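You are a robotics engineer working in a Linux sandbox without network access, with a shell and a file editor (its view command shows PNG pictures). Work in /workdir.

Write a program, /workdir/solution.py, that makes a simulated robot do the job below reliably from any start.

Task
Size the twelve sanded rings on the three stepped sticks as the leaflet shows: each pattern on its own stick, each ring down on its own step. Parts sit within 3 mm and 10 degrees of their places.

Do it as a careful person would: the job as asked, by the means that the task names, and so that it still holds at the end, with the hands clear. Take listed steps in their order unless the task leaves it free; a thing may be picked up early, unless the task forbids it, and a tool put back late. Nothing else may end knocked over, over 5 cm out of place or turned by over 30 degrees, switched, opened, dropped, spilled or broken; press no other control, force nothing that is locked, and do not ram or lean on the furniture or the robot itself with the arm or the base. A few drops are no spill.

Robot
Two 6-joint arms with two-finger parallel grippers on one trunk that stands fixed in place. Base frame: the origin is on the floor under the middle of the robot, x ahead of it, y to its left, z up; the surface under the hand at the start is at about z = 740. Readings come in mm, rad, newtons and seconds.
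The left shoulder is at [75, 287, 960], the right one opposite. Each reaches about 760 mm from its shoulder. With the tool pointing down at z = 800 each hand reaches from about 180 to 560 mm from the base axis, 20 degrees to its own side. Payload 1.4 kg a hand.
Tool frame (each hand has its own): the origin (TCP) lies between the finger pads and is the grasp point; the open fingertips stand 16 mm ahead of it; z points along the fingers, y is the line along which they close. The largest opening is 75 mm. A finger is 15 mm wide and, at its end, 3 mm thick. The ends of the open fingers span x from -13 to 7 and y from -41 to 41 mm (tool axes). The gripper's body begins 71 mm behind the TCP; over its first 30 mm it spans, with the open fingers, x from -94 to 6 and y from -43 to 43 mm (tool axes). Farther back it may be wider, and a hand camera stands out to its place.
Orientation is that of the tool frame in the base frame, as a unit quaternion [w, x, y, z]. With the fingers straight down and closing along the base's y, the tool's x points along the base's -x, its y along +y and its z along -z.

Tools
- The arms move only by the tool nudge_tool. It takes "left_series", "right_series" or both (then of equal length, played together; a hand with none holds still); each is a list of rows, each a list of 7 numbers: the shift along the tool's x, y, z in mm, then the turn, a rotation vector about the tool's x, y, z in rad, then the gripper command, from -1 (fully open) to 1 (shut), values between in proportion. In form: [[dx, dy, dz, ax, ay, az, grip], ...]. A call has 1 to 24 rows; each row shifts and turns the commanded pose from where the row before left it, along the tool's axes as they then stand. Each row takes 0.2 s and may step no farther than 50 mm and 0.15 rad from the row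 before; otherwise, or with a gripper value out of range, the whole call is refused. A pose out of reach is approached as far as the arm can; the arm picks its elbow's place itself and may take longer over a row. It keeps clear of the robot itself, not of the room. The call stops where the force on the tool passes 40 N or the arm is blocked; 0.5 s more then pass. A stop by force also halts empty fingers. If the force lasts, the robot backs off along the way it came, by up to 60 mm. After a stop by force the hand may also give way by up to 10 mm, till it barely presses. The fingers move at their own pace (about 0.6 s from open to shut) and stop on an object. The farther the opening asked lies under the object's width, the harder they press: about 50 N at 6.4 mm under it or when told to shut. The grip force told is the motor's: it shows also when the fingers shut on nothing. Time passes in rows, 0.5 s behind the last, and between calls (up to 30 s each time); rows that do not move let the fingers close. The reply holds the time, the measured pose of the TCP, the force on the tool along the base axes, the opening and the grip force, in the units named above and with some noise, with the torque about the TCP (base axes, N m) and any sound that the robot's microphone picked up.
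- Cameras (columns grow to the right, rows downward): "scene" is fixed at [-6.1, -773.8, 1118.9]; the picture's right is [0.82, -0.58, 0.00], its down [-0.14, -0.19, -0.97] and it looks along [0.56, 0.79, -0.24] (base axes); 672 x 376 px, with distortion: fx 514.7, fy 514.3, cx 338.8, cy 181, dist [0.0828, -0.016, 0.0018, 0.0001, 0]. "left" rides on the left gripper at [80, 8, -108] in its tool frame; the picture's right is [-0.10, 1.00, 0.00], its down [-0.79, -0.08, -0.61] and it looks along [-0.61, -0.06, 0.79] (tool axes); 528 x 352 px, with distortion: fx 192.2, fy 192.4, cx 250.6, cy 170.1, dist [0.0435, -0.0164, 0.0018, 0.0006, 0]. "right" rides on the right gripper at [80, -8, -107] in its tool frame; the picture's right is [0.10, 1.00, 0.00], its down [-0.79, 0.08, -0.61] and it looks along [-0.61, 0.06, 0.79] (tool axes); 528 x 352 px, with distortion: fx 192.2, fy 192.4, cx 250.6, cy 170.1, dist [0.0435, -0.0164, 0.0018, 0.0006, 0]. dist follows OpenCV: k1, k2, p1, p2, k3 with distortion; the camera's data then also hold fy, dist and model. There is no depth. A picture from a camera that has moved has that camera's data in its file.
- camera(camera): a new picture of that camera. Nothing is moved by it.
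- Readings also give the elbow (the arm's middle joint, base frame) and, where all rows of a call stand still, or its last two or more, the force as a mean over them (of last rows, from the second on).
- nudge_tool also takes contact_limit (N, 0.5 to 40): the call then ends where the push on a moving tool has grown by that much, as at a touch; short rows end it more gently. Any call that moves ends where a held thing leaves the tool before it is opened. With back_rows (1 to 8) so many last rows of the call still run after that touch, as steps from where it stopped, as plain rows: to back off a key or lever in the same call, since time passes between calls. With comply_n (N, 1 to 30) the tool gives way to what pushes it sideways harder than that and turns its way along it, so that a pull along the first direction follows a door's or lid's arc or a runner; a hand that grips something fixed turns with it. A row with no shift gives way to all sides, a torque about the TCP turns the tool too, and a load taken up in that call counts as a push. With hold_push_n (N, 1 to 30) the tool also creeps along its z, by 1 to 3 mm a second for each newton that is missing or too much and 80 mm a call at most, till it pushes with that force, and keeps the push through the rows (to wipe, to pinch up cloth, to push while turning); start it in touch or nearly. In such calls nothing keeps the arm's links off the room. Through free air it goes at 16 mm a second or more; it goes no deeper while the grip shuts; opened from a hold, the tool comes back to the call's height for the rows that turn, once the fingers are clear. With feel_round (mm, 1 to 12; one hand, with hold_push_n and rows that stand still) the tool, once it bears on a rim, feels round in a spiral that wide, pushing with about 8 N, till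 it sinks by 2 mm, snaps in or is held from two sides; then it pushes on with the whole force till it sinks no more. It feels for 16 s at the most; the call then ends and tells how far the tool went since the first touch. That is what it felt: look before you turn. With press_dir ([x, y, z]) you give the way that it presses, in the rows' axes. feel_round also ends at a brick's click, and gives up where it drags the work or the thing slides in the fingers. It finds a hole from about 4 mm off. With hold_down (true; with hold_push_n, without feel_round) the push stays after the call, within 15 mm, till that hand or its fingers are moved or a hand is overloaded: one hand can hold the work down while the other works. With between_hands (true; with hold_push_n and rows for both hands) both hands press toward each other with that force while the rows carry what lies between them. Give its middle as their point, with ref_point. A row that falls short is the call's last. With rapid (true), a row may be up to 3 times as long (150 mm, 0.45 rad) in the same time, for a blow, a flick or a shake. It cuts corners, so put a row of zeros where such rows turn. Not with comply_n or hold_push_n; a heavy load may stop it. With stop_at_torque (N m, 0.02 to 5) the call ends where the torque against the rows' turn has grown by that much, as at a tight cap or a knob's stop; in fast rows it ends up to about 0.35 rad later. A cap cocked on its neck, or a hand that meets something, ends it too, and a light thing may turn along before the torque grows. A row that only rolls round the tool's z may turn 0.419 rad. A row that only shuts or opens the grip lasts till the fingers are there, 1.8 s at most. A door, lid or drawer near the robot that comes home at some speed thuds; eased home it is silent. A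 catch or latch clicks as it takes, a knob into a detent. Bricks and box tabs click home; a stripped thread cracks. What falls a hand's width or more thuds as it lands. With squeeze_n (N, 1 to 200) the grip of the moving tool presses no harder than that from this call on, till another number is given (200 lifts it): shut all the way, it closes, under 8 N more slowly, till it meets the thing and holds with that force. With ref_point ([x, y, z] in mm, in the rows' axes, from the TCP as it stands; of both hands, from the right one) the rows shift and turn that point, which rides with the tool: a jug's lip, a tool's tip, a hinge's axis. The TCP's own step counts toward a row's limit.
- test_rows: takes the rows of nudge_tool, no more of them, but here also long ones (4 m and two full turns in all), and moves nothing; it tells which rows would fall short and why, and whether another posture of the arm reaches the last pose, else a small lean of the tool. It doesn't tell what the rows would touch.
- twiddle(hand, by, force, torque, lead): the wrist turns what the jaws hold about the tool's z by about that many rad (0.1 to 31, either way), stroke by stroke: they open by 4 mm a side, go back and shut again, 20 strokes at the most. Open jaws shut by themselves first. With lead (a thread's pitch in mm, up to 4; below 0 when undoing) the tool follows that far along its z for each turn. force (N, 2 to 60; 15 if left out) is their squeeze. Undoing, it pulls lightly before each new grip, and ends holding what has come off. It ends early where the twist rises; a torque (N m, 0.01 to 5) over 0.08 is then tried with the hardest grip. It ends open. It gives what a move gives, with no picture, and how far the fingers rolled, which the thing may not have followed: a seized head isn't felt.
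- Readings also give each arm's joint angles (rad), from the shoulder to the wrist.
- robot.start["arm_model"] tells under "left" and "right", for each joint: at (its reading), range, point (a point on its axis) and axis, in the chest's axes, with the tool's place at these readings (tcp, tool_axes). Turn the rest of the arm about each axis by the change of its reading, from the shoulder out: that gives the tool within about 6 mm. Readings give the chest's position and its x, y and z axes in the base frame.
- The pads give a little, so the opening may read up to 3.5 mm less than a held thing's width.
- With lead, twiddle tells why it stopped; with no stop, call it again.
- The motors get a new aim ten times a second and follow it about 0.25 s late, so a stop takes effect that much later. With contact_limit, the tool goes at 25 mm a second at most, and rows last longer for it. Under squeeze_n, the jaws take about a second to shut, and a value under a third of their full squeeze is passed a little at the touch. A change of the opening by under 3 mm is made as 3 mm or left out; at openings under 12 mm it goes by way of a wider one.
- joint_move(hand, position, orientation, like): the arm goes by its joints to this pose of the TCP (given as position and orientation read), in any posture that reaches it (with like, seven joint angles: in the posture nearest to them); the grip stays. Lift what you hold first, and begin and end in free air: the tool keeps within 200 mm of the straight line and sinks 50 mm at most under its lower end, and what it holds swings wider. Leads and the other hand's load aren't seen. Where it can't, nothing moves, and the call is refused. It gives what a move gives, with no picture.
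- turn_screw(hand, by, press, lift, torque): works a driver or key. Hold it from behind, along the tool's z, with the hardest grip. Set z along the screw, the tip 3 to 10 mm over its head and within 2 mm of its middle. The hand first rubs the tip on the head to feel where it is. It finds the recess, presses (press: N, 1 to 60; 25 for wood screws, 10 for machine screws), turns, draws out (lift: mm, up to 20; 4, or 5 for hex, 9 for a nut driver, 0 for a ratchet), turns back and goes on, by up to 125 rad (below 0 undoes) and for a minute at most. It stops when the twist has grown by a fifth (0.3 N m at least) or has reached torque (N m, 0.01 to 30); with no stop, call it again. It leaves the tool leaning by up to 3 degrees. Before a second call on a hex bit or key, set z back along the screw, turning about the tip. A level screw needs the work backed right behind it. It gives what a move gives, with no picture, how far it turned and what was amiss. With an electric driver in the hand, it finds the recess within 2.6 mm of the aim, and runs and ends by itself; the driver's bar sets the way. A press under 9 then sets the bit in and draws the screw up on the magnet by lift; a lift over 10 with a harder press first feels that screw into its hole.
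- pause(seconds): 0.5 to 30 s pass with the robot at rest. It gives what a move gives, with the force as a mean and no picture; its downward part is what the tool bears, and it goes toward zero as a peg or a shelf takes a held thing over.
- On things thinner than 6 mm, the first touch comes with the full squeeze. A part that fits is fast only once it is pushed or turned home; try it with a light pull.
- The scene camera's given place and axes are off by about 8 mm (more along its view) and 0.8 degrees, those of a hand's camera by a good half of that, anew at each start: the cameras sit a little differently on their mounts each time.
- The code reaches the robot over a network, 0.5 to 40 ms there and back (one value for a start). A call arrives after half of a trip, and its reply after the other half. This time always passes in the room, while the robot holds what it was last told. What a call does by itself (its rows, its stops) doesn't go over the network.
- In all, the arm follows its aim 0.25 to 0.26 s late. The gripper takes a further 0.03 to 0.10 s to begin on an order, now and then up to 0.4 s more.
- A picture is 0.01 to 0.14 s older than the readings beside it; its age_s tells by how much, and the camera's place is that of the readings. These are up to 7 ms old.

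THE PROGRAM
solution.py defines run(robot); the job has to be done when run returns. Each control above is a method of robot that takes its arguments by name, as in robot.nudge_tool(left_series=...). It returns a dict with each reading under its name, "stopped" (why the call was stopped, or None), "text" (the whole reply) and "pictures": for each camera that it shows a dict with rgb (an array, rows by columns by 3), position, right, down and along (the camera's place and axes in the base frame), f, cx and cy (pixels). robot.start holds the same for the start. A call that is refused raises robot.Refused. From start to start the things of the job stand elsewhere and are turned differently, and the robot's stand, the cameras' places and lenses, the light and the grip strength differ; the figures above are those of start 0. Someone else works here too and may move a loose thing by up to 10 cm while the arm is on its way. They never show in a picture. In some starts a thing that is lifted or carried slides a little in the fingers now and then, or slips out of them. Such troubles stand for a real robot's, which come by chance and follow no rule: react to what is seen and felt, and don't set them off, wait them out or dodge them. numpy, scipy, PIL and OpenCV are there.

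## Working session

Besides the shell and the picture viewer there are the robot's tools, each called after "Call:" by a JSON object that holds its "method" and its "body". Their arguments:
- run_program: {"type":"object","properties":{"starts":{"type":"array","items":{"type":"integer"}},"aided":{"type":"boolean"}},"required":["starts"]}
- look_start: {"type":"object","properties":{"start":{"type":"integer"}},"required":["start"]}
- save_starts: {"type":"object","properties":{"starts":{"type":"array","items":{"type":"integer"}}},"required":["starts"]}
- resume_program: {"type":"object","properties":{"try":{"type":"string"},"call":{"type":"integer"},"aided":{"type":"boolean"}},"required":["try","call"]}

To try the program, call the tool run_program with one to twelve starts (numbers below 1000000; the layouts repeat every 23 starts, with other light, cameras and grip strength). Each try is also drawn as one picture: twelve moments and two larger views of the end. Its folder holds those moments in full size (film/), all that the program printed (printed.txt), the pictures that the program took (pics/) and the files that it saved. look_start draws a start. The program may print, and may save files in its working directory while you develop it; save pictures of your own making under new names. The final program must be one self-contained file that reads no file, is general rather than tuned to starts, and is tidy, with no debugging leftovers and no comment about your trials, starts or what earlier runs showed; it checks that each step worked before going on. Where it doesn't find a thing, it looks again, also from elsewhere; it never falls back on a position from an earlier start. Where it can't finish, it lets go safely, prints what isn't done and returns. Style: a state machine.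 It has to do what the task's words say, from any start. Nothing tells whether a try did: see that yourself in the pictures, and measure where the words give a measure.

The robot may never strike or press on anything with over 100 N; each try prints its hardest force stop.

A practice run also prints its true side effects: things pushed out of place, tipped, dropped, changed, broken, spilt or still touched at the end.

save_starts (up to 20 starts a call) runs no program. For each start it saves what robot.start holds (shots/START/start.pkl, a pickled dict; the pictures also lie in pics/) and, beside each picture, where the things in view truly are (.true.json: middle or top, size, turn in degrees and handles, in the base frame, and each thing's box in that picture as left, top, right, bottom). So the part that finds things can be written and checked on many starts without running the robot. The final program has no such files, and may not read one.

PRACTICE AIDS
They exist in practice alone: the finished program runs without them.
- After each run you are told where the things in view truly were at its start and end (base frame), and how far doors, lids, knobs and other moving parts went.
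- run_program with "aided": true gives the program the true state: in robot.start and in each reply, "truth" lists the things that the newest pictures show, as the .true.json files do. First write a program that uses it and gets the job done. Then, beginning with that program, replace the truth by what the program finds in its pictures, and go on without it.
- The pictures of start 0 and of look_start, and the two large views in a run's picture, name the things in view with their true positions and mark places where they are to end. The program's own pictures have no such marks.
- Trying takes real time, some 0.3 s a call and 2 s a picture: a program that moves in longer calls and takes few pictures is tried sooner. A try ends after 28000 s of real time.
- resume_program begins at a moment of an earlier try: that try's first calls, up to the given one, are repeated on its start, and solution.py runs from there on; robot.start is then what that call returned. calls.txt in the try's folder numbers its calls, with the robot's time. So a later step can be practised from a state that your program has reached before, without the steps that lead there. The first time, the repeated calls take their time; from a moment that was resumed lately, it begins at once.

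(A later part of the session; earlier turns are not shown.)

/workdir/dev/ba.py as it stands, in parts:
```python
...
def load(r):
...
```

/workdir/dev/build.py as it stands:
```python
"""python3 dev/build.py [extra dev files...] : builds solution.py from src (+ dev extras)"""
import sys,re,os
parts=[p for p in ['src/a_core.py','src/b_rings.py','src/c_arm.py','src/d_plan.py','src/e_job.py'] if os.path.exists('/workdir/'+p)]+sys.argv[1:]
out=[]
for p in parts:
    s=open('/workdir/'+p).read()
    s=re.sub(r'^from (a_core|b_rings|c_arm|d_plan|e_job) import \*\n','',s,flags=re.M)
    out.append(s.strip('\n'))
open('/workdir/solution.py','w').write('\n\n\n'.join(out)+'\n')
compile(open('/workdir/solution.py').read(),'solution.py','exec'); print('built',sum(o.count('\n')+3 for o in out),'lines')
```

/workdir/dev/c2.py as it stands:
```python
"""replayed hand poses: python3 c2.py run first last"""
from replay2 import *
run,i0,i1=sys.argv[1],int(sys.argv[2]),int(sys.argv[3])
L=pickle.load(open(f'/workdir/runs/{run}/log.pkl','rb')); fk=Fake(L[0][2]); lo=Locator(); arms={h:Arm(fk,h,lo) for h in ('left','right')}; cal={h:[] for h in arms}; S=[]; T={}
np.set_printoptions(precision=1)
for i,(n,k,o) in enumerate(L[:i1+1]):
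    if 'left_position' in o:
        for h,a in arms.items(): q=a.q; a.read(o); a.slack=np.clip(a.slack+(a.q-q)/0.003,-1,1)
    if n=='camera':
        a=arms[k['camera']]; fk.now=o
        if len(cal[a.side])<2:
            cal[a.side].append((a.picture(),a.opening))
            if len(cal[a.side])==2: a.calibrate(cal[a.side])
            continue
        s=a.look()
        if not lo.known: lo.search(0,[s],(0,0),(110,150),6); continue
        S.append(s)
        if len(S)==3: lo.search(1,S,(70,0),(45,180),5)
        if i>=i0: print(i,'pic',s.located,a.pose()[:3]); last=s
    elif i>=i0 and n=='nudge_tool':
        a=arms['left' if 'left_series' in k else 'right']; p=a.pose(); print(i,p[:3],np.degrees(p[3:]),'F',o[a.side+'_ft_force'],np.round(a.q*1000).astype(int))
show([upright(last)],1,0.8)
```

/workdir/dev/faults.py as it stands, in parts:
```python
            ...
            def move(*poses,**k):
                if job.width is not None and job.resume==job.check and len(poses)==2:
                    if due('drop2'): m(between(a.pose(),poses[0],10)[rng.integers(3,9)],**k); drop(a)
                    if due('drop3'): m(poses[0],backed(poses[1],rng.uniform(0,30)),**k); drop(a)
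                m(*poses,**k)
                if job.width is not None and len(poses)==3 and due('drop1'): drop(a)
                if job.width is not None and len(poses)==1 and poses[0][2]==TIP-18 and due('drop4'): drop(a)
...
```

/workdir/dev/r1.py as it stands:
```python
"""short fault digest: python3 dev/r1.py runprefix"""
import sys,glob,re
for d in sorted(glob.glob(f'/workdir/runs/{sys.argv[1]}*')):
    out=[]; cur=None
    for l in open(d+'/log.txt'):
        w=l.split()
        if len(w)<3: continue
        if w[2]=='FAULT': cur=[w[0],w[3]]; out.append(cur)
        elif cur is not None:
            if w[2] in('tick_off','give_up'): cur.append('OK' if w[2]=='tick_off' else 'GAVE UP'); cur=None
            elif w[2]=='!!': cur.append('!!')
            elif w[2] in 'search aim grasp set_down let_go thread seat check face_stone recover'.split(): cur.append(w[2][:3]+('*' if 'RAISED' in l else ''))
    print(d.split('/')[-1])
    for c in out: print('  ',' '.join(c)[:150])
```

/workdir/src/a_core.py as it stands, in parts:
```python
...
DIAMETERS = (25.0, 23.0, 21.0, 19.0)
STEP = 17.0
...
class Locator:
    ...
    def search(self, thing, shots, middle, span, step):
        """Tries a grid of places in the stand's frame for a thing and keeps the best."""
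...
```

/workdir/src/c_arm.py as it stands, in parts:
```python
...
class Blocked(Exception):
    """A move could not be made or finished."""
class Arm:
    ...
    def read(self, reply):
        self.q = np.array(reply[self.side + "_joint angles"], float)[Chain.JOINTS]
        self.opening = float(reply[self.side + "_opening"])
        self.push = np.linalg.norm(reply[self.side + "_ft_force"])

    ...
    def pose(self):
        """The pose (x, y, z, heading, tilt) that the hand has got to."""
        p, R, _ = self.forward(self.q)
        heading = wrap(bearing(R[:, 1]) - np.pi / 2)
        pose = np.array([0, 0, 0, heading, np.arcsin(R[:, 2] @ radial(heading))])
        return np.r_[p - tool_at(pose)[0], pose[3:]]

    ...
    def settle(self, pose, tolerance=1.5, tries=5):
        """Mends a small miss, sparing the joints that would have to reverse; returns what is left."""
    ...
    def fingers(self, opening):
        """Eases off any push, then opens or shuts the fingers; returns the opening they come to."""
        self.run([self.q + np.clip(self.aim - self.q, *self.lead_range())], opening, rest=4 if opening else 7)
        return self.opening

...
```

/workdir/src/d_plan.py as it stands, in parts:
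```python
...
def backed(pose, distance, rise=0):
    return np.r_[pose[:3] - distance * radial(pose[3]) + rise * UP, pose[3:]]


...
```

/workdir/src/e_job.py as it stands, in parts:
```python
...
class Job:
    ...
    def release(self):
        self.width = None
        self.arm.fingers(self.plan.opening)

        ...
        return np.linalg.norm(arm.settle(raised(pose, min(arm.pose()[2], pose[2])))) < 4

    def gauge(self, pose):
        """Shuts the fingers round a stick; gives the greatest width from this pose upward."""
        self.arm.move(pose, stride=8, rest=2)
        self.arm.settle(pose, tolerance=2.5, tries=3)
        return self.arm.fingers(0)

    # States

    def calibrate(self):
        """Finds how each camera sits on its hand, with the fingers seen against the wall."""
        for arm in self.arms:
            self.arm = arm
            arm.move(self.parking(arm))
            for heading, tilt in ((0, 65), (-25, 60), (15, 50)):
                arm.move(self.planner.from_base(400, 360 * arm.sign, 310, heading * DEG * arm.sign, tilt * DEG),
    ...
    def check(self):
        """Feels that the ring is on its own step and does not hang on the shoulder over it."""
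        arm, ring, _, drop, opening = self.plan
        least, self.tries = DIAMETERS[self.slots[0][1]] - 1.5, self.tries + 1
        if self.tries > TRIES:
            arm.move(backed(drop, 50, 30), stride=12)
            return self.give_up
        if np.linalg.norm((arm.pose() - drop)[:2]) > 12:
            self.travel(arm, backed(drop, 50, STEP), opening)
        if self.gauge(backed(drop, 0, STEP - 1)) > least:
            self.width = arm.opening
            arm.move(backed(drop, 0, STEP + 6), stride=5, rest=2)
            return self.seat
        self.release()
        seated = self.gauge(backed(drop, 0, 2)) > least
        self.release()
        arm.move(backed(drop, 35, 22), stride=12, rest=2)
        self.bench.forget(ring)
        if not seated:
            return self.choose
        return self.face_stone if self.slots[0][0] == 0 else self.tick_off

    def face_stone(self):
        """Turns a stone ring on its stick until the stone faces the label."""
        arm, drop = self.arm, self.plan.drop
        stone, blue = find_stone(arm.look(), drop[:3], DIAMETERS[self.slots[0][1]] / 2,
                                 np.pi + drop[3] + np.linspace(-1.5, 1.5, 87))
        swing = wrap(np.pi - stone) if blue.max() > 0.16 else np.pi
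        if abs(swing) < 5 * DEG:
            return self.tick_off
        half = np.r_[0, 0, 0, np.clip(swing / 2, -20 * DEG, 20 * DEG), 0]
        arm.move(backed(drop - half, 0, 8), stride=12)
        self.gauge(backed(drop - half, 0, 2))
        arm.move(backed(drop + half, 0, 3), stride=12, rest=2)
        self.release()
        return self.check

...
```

Call:
{"method": "run_program", "body": {"starts": [106,116,117,122,125,137], "aided": true}}

```text
start 106: the program ran to its end; ended at 904 s after 553 calls; force stops 0; side effects: none; picture: runs/014_start106/film.png
truly, at the start (base frame, mm): largest plain band middle [356.0, 79.0, 745.0], turned 78.0 degrees; large plain band middle [465.0, -81.0, 745.0], turned 69.0 degrees; medium plain band middle [539.0, 55.0, 745.0], turned -164.0 degrees; small plain band middle [314.0, 136.0, 745.0], turned -112.0 degrees; largest beaded band middle [640.0, -200.0, 746.0], turned -117.0 degrees; large beaded band middle [551.0, 3.0, 747.0], turned -51.0 degrees; medium beaded band middle [449.0, 268.0, 746.0], turned -25.0 degrees; small beaded band middle [378.0, -138.0, 746.0], turned 165.0 degrees; largest turquoise ring middle [489.0, -151.0, 746.0], turned 133.0 degrees; large turquoise ring middle [480.0, 58.0, 746.0], turned 62.0 degrees; medium turquoise ring middle [497.0, 185.0, 746.0], turned -166.0 degrees; small turquoise ring middle [528.0, 139.0, 746.0], turned -42.0 degrees; emery drum middle [462.0, -445.0, 774.0], turned -90.0 degrees; steel flange middle [462.0, -505.0, 765.0], turned -90.0 degrees; hard felt wheel middle [462.0, -570.0, 772.0], turned -90.0 degrees; brass thumb nut middle [557.0, -418.0, 748.0], turned 90.0 degrees
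truly, at the end (base frame, mm): largest plain band middle [625.0, 75.0, 779.0], turned 91.0 degrees; large plain band middle [625.0, 75.0, 795.0], turned 119.0 degrees; medium plain band middle [625.0, 75.0, 812.0], turned -159.0 degrees; small plain band middle [625.0, 75.0, 829.0], turned -88.0 degrees; largest beaded band middle [625.0, -10.0, 780.0], turned -71.0 degrees; large beaded band middle [625.0, -10.0, 797.0], turned -40.0 degrees; medium beaded band middle [625.0, -10.0, 814.0], turned -48.0 degrees; small beaded band middle [625.0, -10.0, 831.0], turned 165.0 degrees; largest turquoise ring middle [623.0, -95.0, 779.0], turned -92.0 degrees; large turquoise ring middle [623.0, -95.0, 796.0], turned -92.0 degrees; medium turquoise ring middle [623.0, -95.0, 813.0], turned -92.0 degrees; small turquoise ring middle [623.0, -95.0, 830.0], turned -92.0 degrees; emery drum middle [462.0, -445.0, 774.0], turned -90.0 degrees; steel flange middle [462.0, -505.0, 765.0], turned -90.0 degrees; hard felt wheel middle [462.0, -570.0, 772.0], turned -90.0 degrees; brass thumb nut middle [557.0, -360.0, 748.0], turned 90.0 degrees
t 904 calls 554 cpu 36 {'aim': 18, 'set_down': 3, 'seat': 10, 'face_stone': 5, 'X injected drop': 5, 'search': 3, 'X the ring has left the fin': 1}

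start 116: the program ran to its end; ended at 950 s after 587 calls; force stops 0; side effects: none; picture: runs/014_start116/film.png
truly, at the start (base frame, mm): largest plain band middle [381.0, 115.0, 745.0], turned 54.0 degrees; large plain band middle [538.0, -24.0, 745.0], turned -92.0 degrees; medium plain band middle [635.0, 271.0, 745.0], turned 118.0 degrees; small plain band middle [505.0, 140.0, 745.0], turned 141.0 degrees; largest beaded band middle [559.0, -182.0, 746.0], turned -6.0 degrees; large beaded band middle [565.0, 146.0, 747.0], turned -86.0 degrees; medium beaded band middle [521.0, 302.0, 747.0], turned 113.0 degrees; small beaded band middle [527.0, 240.0, 747.0], turned 22.0 degrees; largest turquoise ring middle [505.0, 42.0, 746.0], turned -180.0 degrees; large turquoise ring middle [425.0, 21.0, 745.0], turned -104.0 degrees; medium turquoise ring middle [428.0, 156.0, 745.0], turned -13.0 degrees; small turquoise ring middle [638.0, 339.0, 745.0], turned -66.0 degrees; emery drum middle [512.0, -345.0, 774.0], turned -90.0 degrees; steel flange middle [512.0, -405.0, 765.0], turned -90.0 degrees; hard felt wheel middle [512.0, -470.0, 772.0], turned -90.0 degrees; brass thumb nut middle [607.0, -318.0, 748.0], turned 90.0 degrees
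truly, at the end (base frame, mm): largest plain band middle [675.0, 175.0, 779.0], turned 75.0 degrees; large plain band middle [675.0, 175.0, 795.0], turned -77.0 degrees; medium plain band middle [675.0, 175.0, 812.0], turned 126.0 degrees; small plain band middle [675.0, 175.0, 829.0], turned -119.0 degrees; largest beaded band middle [675.0, 90.0, 780.0], turned 47.0 degrees; large beaded band middle [675.0, 90.0, 797.0], turned -87.0 degrees; medium beaded band middle [675.0, 90.0, 814.0], turned 92.0 degrees; small beaded band middle [675.0, 90.0, 831.0], turned 13.0 degrees; largest turquoise ring middle [673.0, 5.0, 779.0], turned -88.0 degrees; large turquoise ring middle [673.0, 5.0, 796.0], turned -90.0 degrees; medium turquoise ring middle [673.0, 5.0, 813.0], turned -93.0 degrees; small turquoise ring middle [673.0, 5.0, 830.0], turned -91.0 degrees; emery drum middle [512.0, -345.0, 774.0], turned -90.0 degrees; steel flange middle [512.0, -405.0, 765.0], turned -90.0 degrees; hard felt wheel middle [512.0, -470.0, 772.0], turned -90.0 degrees; black capacitor middle [607.0, -380.0, 756.0], turned -84.0 degrees
t 950 calls 588 cpu 32 {'aim': 17, 'X injected drop': 3, 'face_stone': 5, 'set_down': 2, 'seat': 10, 'search': 3, 'X the ring does not go down': 1}

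start 117: the program ran to its end; ended at 793 s after 475 calls; force stops 0; side effects: none; picture: runs/014_start117/film.png
truly, at the start (base frame, mm): largest plain band middle [517.0, 306.0, 745.0], turned -34.0 degrees; large plain band middle [323.0, -145.0, 745.0], turned 59.0 degrees; medium plain band middle [627.0, -344.0, 745.0], turned -63.0 degrees; small plain band middle [406.0, 197.0, 745.0], turned 146.0 degrees; largest beaded band middle [314.0, -59.0, 746.0], turned 85.0 degrees; large beaded band middle [438.0, -344.0, 746.0], turned -98.0 degrees; medium beaded band middle [384.0, 131.0, 746.0], turned -23.0 degrees; small beaded band middle [552.0, -14.0, 747.0], turned -53.0 degrees; largest turquoise ring middle [345.0, -191.0, 745.0], turned -1.0 degrees; large turquoise ring middle [358.0, 33.0, 745.0], turned 121.0 degrees; medium turquoise ring middle [599.0, -244.0, 745.0], turned -75.0 degrees; small turquoise ring middle [568.0, 209.0, 745.0], turned 22.0 degrees; emery drum middle [462.0, -495.0, 774.0], turned -90.0 degrees; brass thumb nut middle [557.0, -410.0, 748.0], turned 90.0 degrees; brass thumb nut middle [557.0, -468.0, 748.0], turned 90.0 degrees; steel flange middle [462.0, -555.0, 765.0], turned -90.0 degrees
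truly, at the end (base frame, mm): largest plain band middle [625.0, 25.0, 779.0], turned -74.0 degrees; large plain band middle [625.0, 25.0, 795.0], turned 90.0 degrees; medium plain band middle [625.0, 25.0, 812.0], turned -29.0 degrees; small plain band middle [625.0, 25.0, 829.0], turned 135.0 degrees; largest beaded band middle [625.0, -60.0, 780.0], turned 66.0 degrees; large beaded band middle [625.0, -60.0, 797.0], turned -68.0 degrees; medium beaded band middle [625.0, -60.0, 814.0], turned -55.0 degrees; small beaded band middle [625.0, -60.0, 831.0], turned -43.0 degrees; largest turquoise ring middle [623.0, -145.0, 779.0], turned -90.0 degrees; large turquoise ring middle [623.0, -145.0, 796.0], turned -92.0 degrees; medium turquoise ring middle [623.0, -145.0, 813.0], turned -90.0 degrees; small turquoise ring middle [623.0, -145.0, 830.0], turned -93.0 degrees; emery drum middle [462.0, -495.0, 774.0], turned -90.0 degrees; steel flange middle [462.0, -555.0, 765.0], turned -90.0 degrees; brass thumb nut middle [557.0, -410.0, 748.0], turned 90.0 degrees; brass thumb nut middle [557.0, -468.0, 748.0], turned 90.0 degrees
t 793 calls 476 cpu 31 {'aim': 15, 'seat': 11, 'face_stone': 5, 'X injected drop': 2, 'search': 1, 'set_down': 2}

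start 122: the program ran to its end; ended at 1494 s after 890 calls; force stops 0; side effects: none; picture: runs/014_start122/film.png
truly, at the start (base frame, mm): largest plain band middle [431.0, 331.0, 745.0], turned -132.0 degrees; large plain band middle [341.0, 59.0, 745.0], turned 157.0 degrees; medium plain band middle [513.0, -123.0, 745.0], turned 72.0 degrees; small plain band middle [343.0, 211.0, 745.0], turned 63.0 degrees; largest beaded band middle [326.0, -24.0, 746.0], turned 87.0 degrees; large beaded band middle [489.0, -266.0, 746.0], turned 117.0 degrees; medium beaded band middle [341.0, 141.0, 746.0], turned -37.0 degrees; small beaded band middle [542.0, 370.0, 746.0], turned 37.0 degrees; largest turquoise ring middle [465.0, 27.0, 746.0], turned -73.0 degrees; large turquoise ring middle [601.0, 266.0, 745.0], turned -49.0 degrees; medium turquoise ring middle [589.0, -199.0, 745.0], turned 142.0 degrees; small turquoise ring middle [463.0, 252.0, 746.0], turned -173.0 degrees; emery drum middle [462.0, -395.0, 774.0], turned -90.0 degrees; steel flange middle [462.0, -455.0, 765.0], turned -90.0 degrees; brass thumb nut middle [557.0, -310.0, 748.0], turned 90.0 degrees; brass thumb nut middle [557.0, -368.0, 748.0], turned 90.0 degrees
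truly, at the end (base frame, mm): largest plain band middle [625.0, 125.0, 779.0], turned -153.0 degrees; large plain band middle [625.0, 125.0, 795.0], turned -178.0 degrees; medium plain band middle [515.0, 171.0, 745.0], turned -81.0 degrees; small plain band middle [541.0, 151.0, 750.0], turned 87.0 degrees; largest beaded band middle [625.0, 40.0, 780.0], turned 110.0 degrees; large beaded band middle [625.0, 40.0, 797.0], turned 144.0 degrees; medium beaded band middle [625.0, 40.0, 814.0], turned -28.0 degrees; small beaded band middle [625.0, 40.0, 831.0], turned 4.0 degrees; largest turquoise ring middle [623.0, -45.0, 779.0], turned -87.0 degrees; large turquoise ring middle [623.0, -45.0, 796.0], turned -93.0 degrees; medium turquoise ring middle [623.0, -45.0, 813.0], turned -92.0 degrees; small turquoise ring middle [623.0, -45.0, 830.0], turned -91.0 degrees; emery drum middle [462.0, -395.0, 774.0], turned -90.0 degrees; steel flange middle [462.0, -455.0, 765.0], turned -90.0 degrees; hard felt wheel middle [462.0, -520.0, 772.0], turned -90.0 degrees; brass thumb nut middle [557.0, -368.0, 748.0], turned 90.0 degrees
Not done: the small plain ring is not in its place.
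t 1494 calls 891 cpu 79 {'aim': 21, 'seat': 10, 'face_stone': 5, 'set_down': 3, 'X injected drop': 3, 'search': 11, 'give_up': 1}

start 125: the program ran to its end; ended at 1051 s after 622 calls; force stops 0; side effects: none; picture: runs/014_start125/film.png
truly, at the start (base frame, mm): largest plain band middle [372.0, 41.0, 745.0], turned 154.0 degrees; large plain band middle [556.0, -279.0, 745.0], turned 57.0 degrees; medium plain band middle [481.0, -202.0, 745.0], turned 178.0 degrees; small plain band middle [458.0, 74.0, 745.0], turned 67.0 degrees; largest beaded band middle [456.0, -147.0, 747.0], turned 116.0 degrees; large beaded band middle [306.0, -87.0, 746.0], turned 128.0 degrees; medium beaded band middle [469.0, -10.0, 747.0], turned 162.0 degrees; small beaded band middle [623.0, 312.0, 746.0], turned 37.0 degrees; largest turquoise ring middle [484.0, -285.0, 745.0], turned 167.0 degrees; large turquoise ring middle [659.0, 249.0, 745.0], turned 150.0 degrees; medium turquoise ring middle [455.0, 128.0, 746.0], turned -78.0 degrees; small turquoise ring middle [504.0, 31.0, 746.0], turned 178.0 degrees
truly, at the end (base frame, mm): largest plain band middle [625.0, 75.0, 779.0], turned 175.0 degrees; large plain band middle [625.0, 75.0, 795.0], turned 66.0 degrees; medium plain band middle [625.0, 75.0, 812.0], turned -164.0 degrees; small plain band middle [625.0, 75.0, 829.0], turned 74.0 degrees; largest beaded band middle [625.0, -10.0, 780.0], turned 120.0 degrees; large beaded band middle [625.0, -10.0, 797.0], turned 144.0 degrees; medium beaded band middle [625.0, -10.0, 814.0], turned 157.0 degrees; small beaded band middle [625.0, -10.0, 831.0], turned 136.0 degrees; largest turquoise ring middle [623.0, -95.0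, 779.0], turned -93.0 degrees; large turquoise ring middle [623.0, -95.0, 796.0], turned -89.0 degrees; medium turquoise ring middle [623.0, -95.0, 813.0], turned -90.0 degrees; small turquoise ring middle [623.0, -95.0, 830.0], turned -90.0 degrees; emery drum middle [462.0, -445.0, 774.0], turned -90.0 degrees; steel flange middle [462.0, -505.0, 765.0], turned -90.0 degrees; hard felt wheel middle [462.0, -570.0, 772.0], turned -90.0 degrees; brass thumb nut middle [557.0, -360.0, 748.0], turned 90.0 degrees
t 1051 calls 623 cpu 47 {'aim': 21, 'seat': 11, 'face_stone': 5, 'X injected drop': 6, 'search': 5, 'set_down': 2}

start 137: the program ran to its end; ended at 920 s after 571 calls; force stops 0; side effects: none; picture: runs/014_start137/film.png
truly, at the start (base frame, mm): largest plain band middle [376.0, -163.0, 745.0], turned -17.0 degrees; large plain band middle [638.0, -226.0, 745.0], turned 45.0 degrees; medium plain band middle [520.0, 112.0, 745.0], turned -92.0 degrees; small plain band middle [516.0, -84.0, 745.0], turned -84.0 degrees; largest beaded band middle [380.0, 81.0, 746.0], turned -19.0 degrees; large beaded band middle [542.0, 209.0, 747.0], turned -35.0 degrees; medium beaded band middle [583.0, 163.0, 747.0], turned -4.0 degrees; small beaded band middle [567.0, -268.0, 746.0], turned 92.0 degrees; largest turquoise ring middle [522.0, 54.0, 746.0], turned -60.0 degrees; large turquoise ring middle [419.0, -75.0, 745.0], turned -89.0 degrees; medium turquoise ring middle [372.0, 32.0, 745.0], turned -157.0 degrees; small turquoise ring middle [431.0, 99.0, 745.0], turned 62.0 degrees; emery drum middle [512.0, -395.0, 774.0], turned -90.0 degrees; brass thumb nut middle [607.0, -310.0, 748.0], turned 90.0 degrees; steel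 flange middle [512.0, -455.0, 765.0], turned -90.0 degrees
truly, at the end (base frame, mm): largest plain band middle [675.0, 125.0, 779.0], turned 29.0 degrees; large plain band middle [675.0, 125.0, 795.0], turned 124.0 degrees; medium plain band middle [675.0, 125.0, 812.0], turned -83.0 degrees; small plain band middle [675.0, 125.0, 829.0], turned -61.0 degrees; largest beaded band middle [675.0, 40.0, 780.0], turned -5.0 degrees; large beaded band middle [675.0, 40.0, 797.0], turned -48.0 degrees; medium beaded band middle [675.0, 40.0, 814.0], turned -21.0 degrees; small beaded band middle [675.0, 40.0, 831.0], turned 147.0 degrees; largest turquoise ring middle [673.0, -45.0, 779.0], turned -92.0 degrees; large turquoise ring middle [673.0, -45.0, 796.0], turned -91.0 degrees; medium turquoise ring middle [673.0, -44.0, 813.0], turned -93.0 degrees; small turquoise ring middle [673.0, -45.0, 830.0], turned -87.0 degrees; emery drum middle [512.0, -395.0, 774.0], turned -90.0 degrees; steel flange middle [512.0, -455.0, 765.0], turned -90.0 degrees; hard felt wheel middle [512.0, -520.0, 772.0], turned -90.0 degrees; brass thumb nut middle [607.0, -368.0, 748.0], turned 90.0 degrees
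t 920 calls 572 cpu 31 {'aim': 19, 'seat': 12, 'face_stone': 5, 'set_down': 3, 'X injected drop': 3, 'search': 3}
```

```bash
cd /workdir; python3 dev/r1.py 014; grep -A9 -E "FAULT .* \(2, [23]\)" runs/014_start122/log.txt | cut -c1-170; grep -B4 -A3 "has left" runs/014_start106/log.txt | cut -c1-170
```

```text
014_start106
   118 drop3 thr* rec che sea aim gra thr sea che OK
   238 drop4 thr* rec che fac che fac OK
   274 tilt gra thr sea che OK
   313 drop1 thr* rec sea aim gra thr sea che OK
   429 drop4 thr* rec che OK
   453 drop1 thr* rec set* rec sea aim gra thr sea che fac OK
014_start116
   76 drop4 thr* rec che fac che fac OK
   186 late gra let sea aim gra thr sea che fac OK
   233 tilt gra thr* rec set let gra thr sea che OK
   299 tilt gra thr sea che OK
   369 drop4 thr* rec che OK
   384 slide gra let sea aim gra thr sea che OK
   502 drop2 thr* rec che sea aim gra let aim gra thr sea che OK
014_start117
   101 drop2 thr* rec che sea aim gra thr sea che OK
   150 slide gra thr sea che OK
   259 drop4 thr* rec che OK
014_start122
   87 tilt gra thr sea che OK
   155 moved aim aim gra thr sea che fac OK
   194 tilt gra thr sea che OK
   223 moved aim aim gra thr sea che OK
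   300 drop3 thr* rec che sea aim aim aim gra set let aim aim gra thr sea che fac che fac OK
   441 drop3 thr* rec che OK
   546 drop2 thr* rec che sea sea sea sea sea sea sea sea sea sea GAVE UP
014_start125
   135 drop1 thr* rec sea aim gra thr sea che OK
   194 tilt gra thr sea che fac OK
   232 drop2 thr* rec che sea aim gra thr sea che OK
   289 drop1 thr* rec sea aim gra thr sea che OK
   344 drop4 thr* rec che fac che fac OK
   379 slide gra thr sea che OK
   462 late gra let aim gra thr sea che fac OK
   511 drop2 thr* rec che sea aim gra thr sea che OK
   588 drop1 thr* rec sea aim gra thr sea che OK
014_start137
   99 slide gra thr sea che OK
   130 tilt gra thr sea che OK
   193 moved aim aim gra thr sea che OK
   253 drop3 thr* rec che sea aim gra thr sea che OK
   315 drop1 thr* rec sea aim gra thr sea che fac che fac OK
   405 tilt gra thr sea che OK
   451 late gra let aim gra thr sea che fac OK
   503 drop1 set* rec sea aim gra thr sea che OK
441 725s FAULT drop3 (2, 2)
444 731s thread RAISED Blocked('injected drop') [-22.2  94.3 137.5]
446 734s recover -> check at [-30.4  99.6 167.5] [-17.1  40.5] op 39.9 F 2 
449 740s    gauge z 84 w 17.6 off [-1.7  1.8 -1.6]
455 749s    gauge z 70 w 19.9 off [ 0.3  0.8 -4.3]
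457 752s check -> tick_off at [-34.   95.6  87.7] [-17.2  39.9] op 35.9 F 1 T [-110.   131.     0.2] tilt 180
457 752s tick_off -> choose at [-34.   95.6  87.7] [-17.2  39.9] op 35.9 F 1 T [-110.   131.     0.2] tilt 180
457 752s choose -> aim (0, 3) left pick [-161.8  210.2    0. ] [-82.1  30. ] drop [-206.   -39.8    0. ] [-9.9 30. ] op 34 st 99 margin 14.7 
459 758s aim -> choose at [-161.2  209.4   34.9] [-82.   29.9] op 32.9 F 1 T [-161.8  210.     0.5] tilt 0 stone 97
459 758s choose -> grasp (0, 3) left pick [-161.8  209.5    0. ] [-82.2  30. ] drop [-205.9  -39.7    0. ] [-9.9 30. ] op 34 st 99 margin 14.7 
--
546 900s FAULT drop2 (2, 3)
549 905s thread RAISED Blocked('injected drop') [-70.6 109.1  73.7]
551 908s recover -> check at [-81.9 113.9  99. ] [-17.2  40. ] op 40.0 F 2 
554 914s    gauge z 101 w 15.5 off [1.1 1.  1.3]
559 921s    gauge z 87 w 15.9 off [-0.2  1.1 -2.7]
561 925s check -> choose at [-33.4  96.6 103.5] [-17.   39.8] op 33.9 F 3 T [-84.  111.    5.2] tilt 90
561 925s choose -> search at [-33.4  96.6 103.5] [-17.   39.8] op 33.9 F 3 
596 990s search -> choose 1 rings T [-84.  111.    5.2] tilt 90
596 990s choose -> search at [-297.9 -257.3   58.4] [16.   5.3] op 75.0 F 3 
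629 1048s search -> choose 1 rings T [-84.  111.    5.2] tilt 90
452 744s grasp -> thread at [-97.3 149.8  24.5] [70.1 44.6] op 18.8 F 3 
453 748s FAULT drop1 (0, 3)
455 751s thread RAISED Blocked('injected drop') [ -77.8 -113.1   51.4]
456 752s recover -> set_down at [ -77.  -112.7   70.1] [20.4 45.2] op 0.0 F 2 
457 755s set_down RAISED Blocked('the ring has left the fingers') [-199.8   10.3   26.5]
459 758s recover -> choose at [-210.4    1.4   50.3] [39.4 45.4] op 40.0 F 2 
459 758s choose -> search at [-210.4    1.4   50.3] [39.4 45.4] op 40.0 F 2 
461 761s search -> choose 3 rings T [ -73.  -112.2    0.5] tilt 0 stone 174
```

```bash
cd /workdir; python3 - <<'E'
import glob,re,numpy as np,pickle
np.set_printoptions(precision=1,suppress=True,linewidth=200)
for d in sorted(glob.glob('runs/01[23]_*')):
    L=pickle.load(open(d+'/log.pkl','rb')); E=pickle.load(open(d+'/events.pkl','rb')); out=[]
    for name,i0,i1,slot,pl in E:
        if name!='thread': continue
        for i in range(i0,i1):
            if L[i][0]=='camera':
                nm=("largest","large","medium","small")[slot[1]]+' '+('turquoise ring','beaded band','plain band')[slot[0]]
                t=[t for t in L[i][2].get('truth',[]) if t['name']==nm]
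                if t: out.append(t[0]['tilt']-round(abs(np.degrees(pl[0][4]-pl[1][4]))))
    print(d[-8:],out,end='; ')
E
```

```text
2_start0 [0, 0, 0, 2, 0, 1, 4, 0, 0, 0, 0, 1]; 2_start4 [2, 0, 1, 5, 1, 0, 1, 1, 0, 0, 1, 0]; start100 [1, 0, 0, 0, 0, 1, 1, 1, 1, 1, 0, 1]; start102 [0, 0, 1, 0, 1, -1, 1, 0, 0, 1, 0, 1]; start106 [0, 1, 0, 0]; start113 [1, 0, 0, 0, 0, 0, 1, 1, 1, 0, 0, 0]; start114 [0, 0, 0, 0, 0, 0, -1, 0, 1, 0, 0, 0]; _start93 [0, 0, 1, 0, 0, 0, 0, 0, 0, 0, 0, 0]; _start94 [0, 1, 1, 0, 1, 1, 1, 0, 0, 0, 0, 0]; _start95 [1, 0, 1, 0, 0, 1, 0, 0, 0, 1, 0, 1]; _start97 [1, 0, 1, 1, 0, 1, -1, 1, 1, 1, 0, 0]; _start98 [0, 0, 1, 0, 1, 0, 0, 0, -1, 0, 1, 0]; 
```

```bash
cd /workdir; python3 - <<'E'
import glob,re,numpy as np
np.set_printoptions(precision=1,suppress=True,linewidth=200)
U=[];Lo=[]
for f in glob.glob('runs/01[34]_*/log.txt'):
    for l in open(f):
        m=re.search(r'gauge z (\d+) w ([\d.]+) off \[(.*)\]',l)
        if m:
            z=int(m[1]); o=np.array(m[3].split(),float); up=(z-34)%17>10; k=(z-34)//17
            (U if up else Lo).append((float(m[2])-(25-2*k),*o))
for n,A in(('upper',np.array(U)),('lower',np.array(Lo))):
    print(n,len(A),'z',np.percentile(A[:,3],[0,2,16,50,84,98,100]),'xy',np.percentile(np.hypot(A[:,1],A[:,2]),[50,90,100])); v,c=np.unique(np.round(A[:,0]*2)/2,return_counts=True); print(dict(zip(v.tolist(),c.tolist())))
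E
cd dev; python3 c2.py 014_start122 446 456
```

```text
upper 201 z [-5.9 -4.4 -1.6  0.6  2.3  4.3  5.5] xy [1.5 3.8 7. ]
{-5.5: 12, -5.0: 87, -4.5: 20, -4.0: 22, -3.5: 38, -3.0: 19, -0.5: 2, -0.0: 1}
lower 206 z [-8.  -4.6 -2.4 -0.6  1.8  3.8  4.2] xy [1.2 3.  6.3]
{-3.5: 1, -3.0: 7, -1.0: 2, -0.5: 12, -0.0: 178, 0.5: 4, 3.0: 2}
446 [-30.3  99.9 167.7] [-17.1  40.6] F [1.9, -0.7, 0.4] [ 284  710 1201  569 1559  -68]
447 [-49.6 105.3  82.3] [-16.9  39.4] F [1.3, -0.4, 1.5] [ 286  738 1496  267 1557  -61]
448 [-1.1 84.6 83.5] [-17.4  39.9] F [-4.1, 1.8, 0.1] [ 300  942 1122  426 1560  -61]
449 [-2.  86.  82.4] [-17.3  39.6] F [-1.4, 1.2, 2.0] [ 298  942 1124  429 1566  -63]
450 [-1.9 86.  82.4] [-17.3  39.6] F [-1.4, 1.1, -0.2] [ 297  942 1124  429 1566  -63]
451 [ 1.6 84.7 72.8] [-17.3  40.1] F [1.6, -0.3, 0.7] [ 297  965 1124  398 1564  -61]
452 [-1.9 85.5 63.1] [-17.2  39.3] F [-2.5, 0.8, 1.2] [ 300  974 1140  387 1564  -59]
453 [ 1.2 84.1 66.1] [-17.3  40. ] F [-1.7, 0.9, -0.1] [ 300  974 1134  380 1560  -59]
454 [ 0.2 84.6 66.5] [-17.3  39.9] F [2.7, -0.4, -0.5] [ 297  970 1138  382 1560  -59]
455 [ 0.2 85.1 66. ] [-17.2  39.9] F [3.8, -2.2, 0.1] [ 297  970 1140  380 1564  -59]
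456 [-0.2 85.4 65.8] [-17.1  39.8] F [1.9, -0.6, -1.2] [ 297  970 1140  382 1566  -59]Traceback (most recent call last):
  File "/workdir/dev/c2.py", line 22, in <module>
    show([upright(last)],1,0.8)
                  ^^^^
NameError: name 'last' is not defined. Did you mean: 'list'?
```

```bash
cd /workdir; python3 - <<'E'
s=open('src/e_job.py').read()
a=s.index("    def gauge(self"); b=s.index("    # States")
s=s[:a]+'''    def gauge(self, pose):
        """Shuts the fingers round a stick; gives the greatest width from this pose upward."""
        arm = self.arm
        for _ in range(4):
            arm.move(pose, stride=6, rest=2)
            arm.settle(pose, tolerance=2.2, tries=4)
            arm.fingers(0)
            if abs(arm.pose()[2] - pose[2]) < 3:
                return arm.opening
            self.release()
            arm.move(backed(pose, 0, 12), stride=8)
        raise Blocked("the hand does not come to the height to feel at")

'''+s[b:]
s=s.replace('''        least, self.tries = DIAMETERS[self.slots[0][1]] - 1.5, self.tries + 1''','''        least, self.tries = DIAMETERS[self.slots[0][1]] - 0.8, self.tries + 1''')
s=s.replace("if self.gauge(backed(drop, 0, STEP - 1)) > least:","if self.gauge(backed(drop, 0, STEP)) > least:")
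s=s.replace("seated = self.gauge(backed(drop, 0, 2)) > least","seated = self.gauge(backed(drop, 0, 3.5)) > least")
s=s.replace("self.gauge(backed(drop - half, 0, 2))\n        arm.move(backed(drop + half, 0, 3)","self.gauge(backed(drop - half, 0, 3.5))\n        arm.move(backed(drop + half, 0, 5)")
open('src/e_job.py','w').write(s)
E
python3 dev/build.py dev/trace.py
```

```text
built 1354 lines
```

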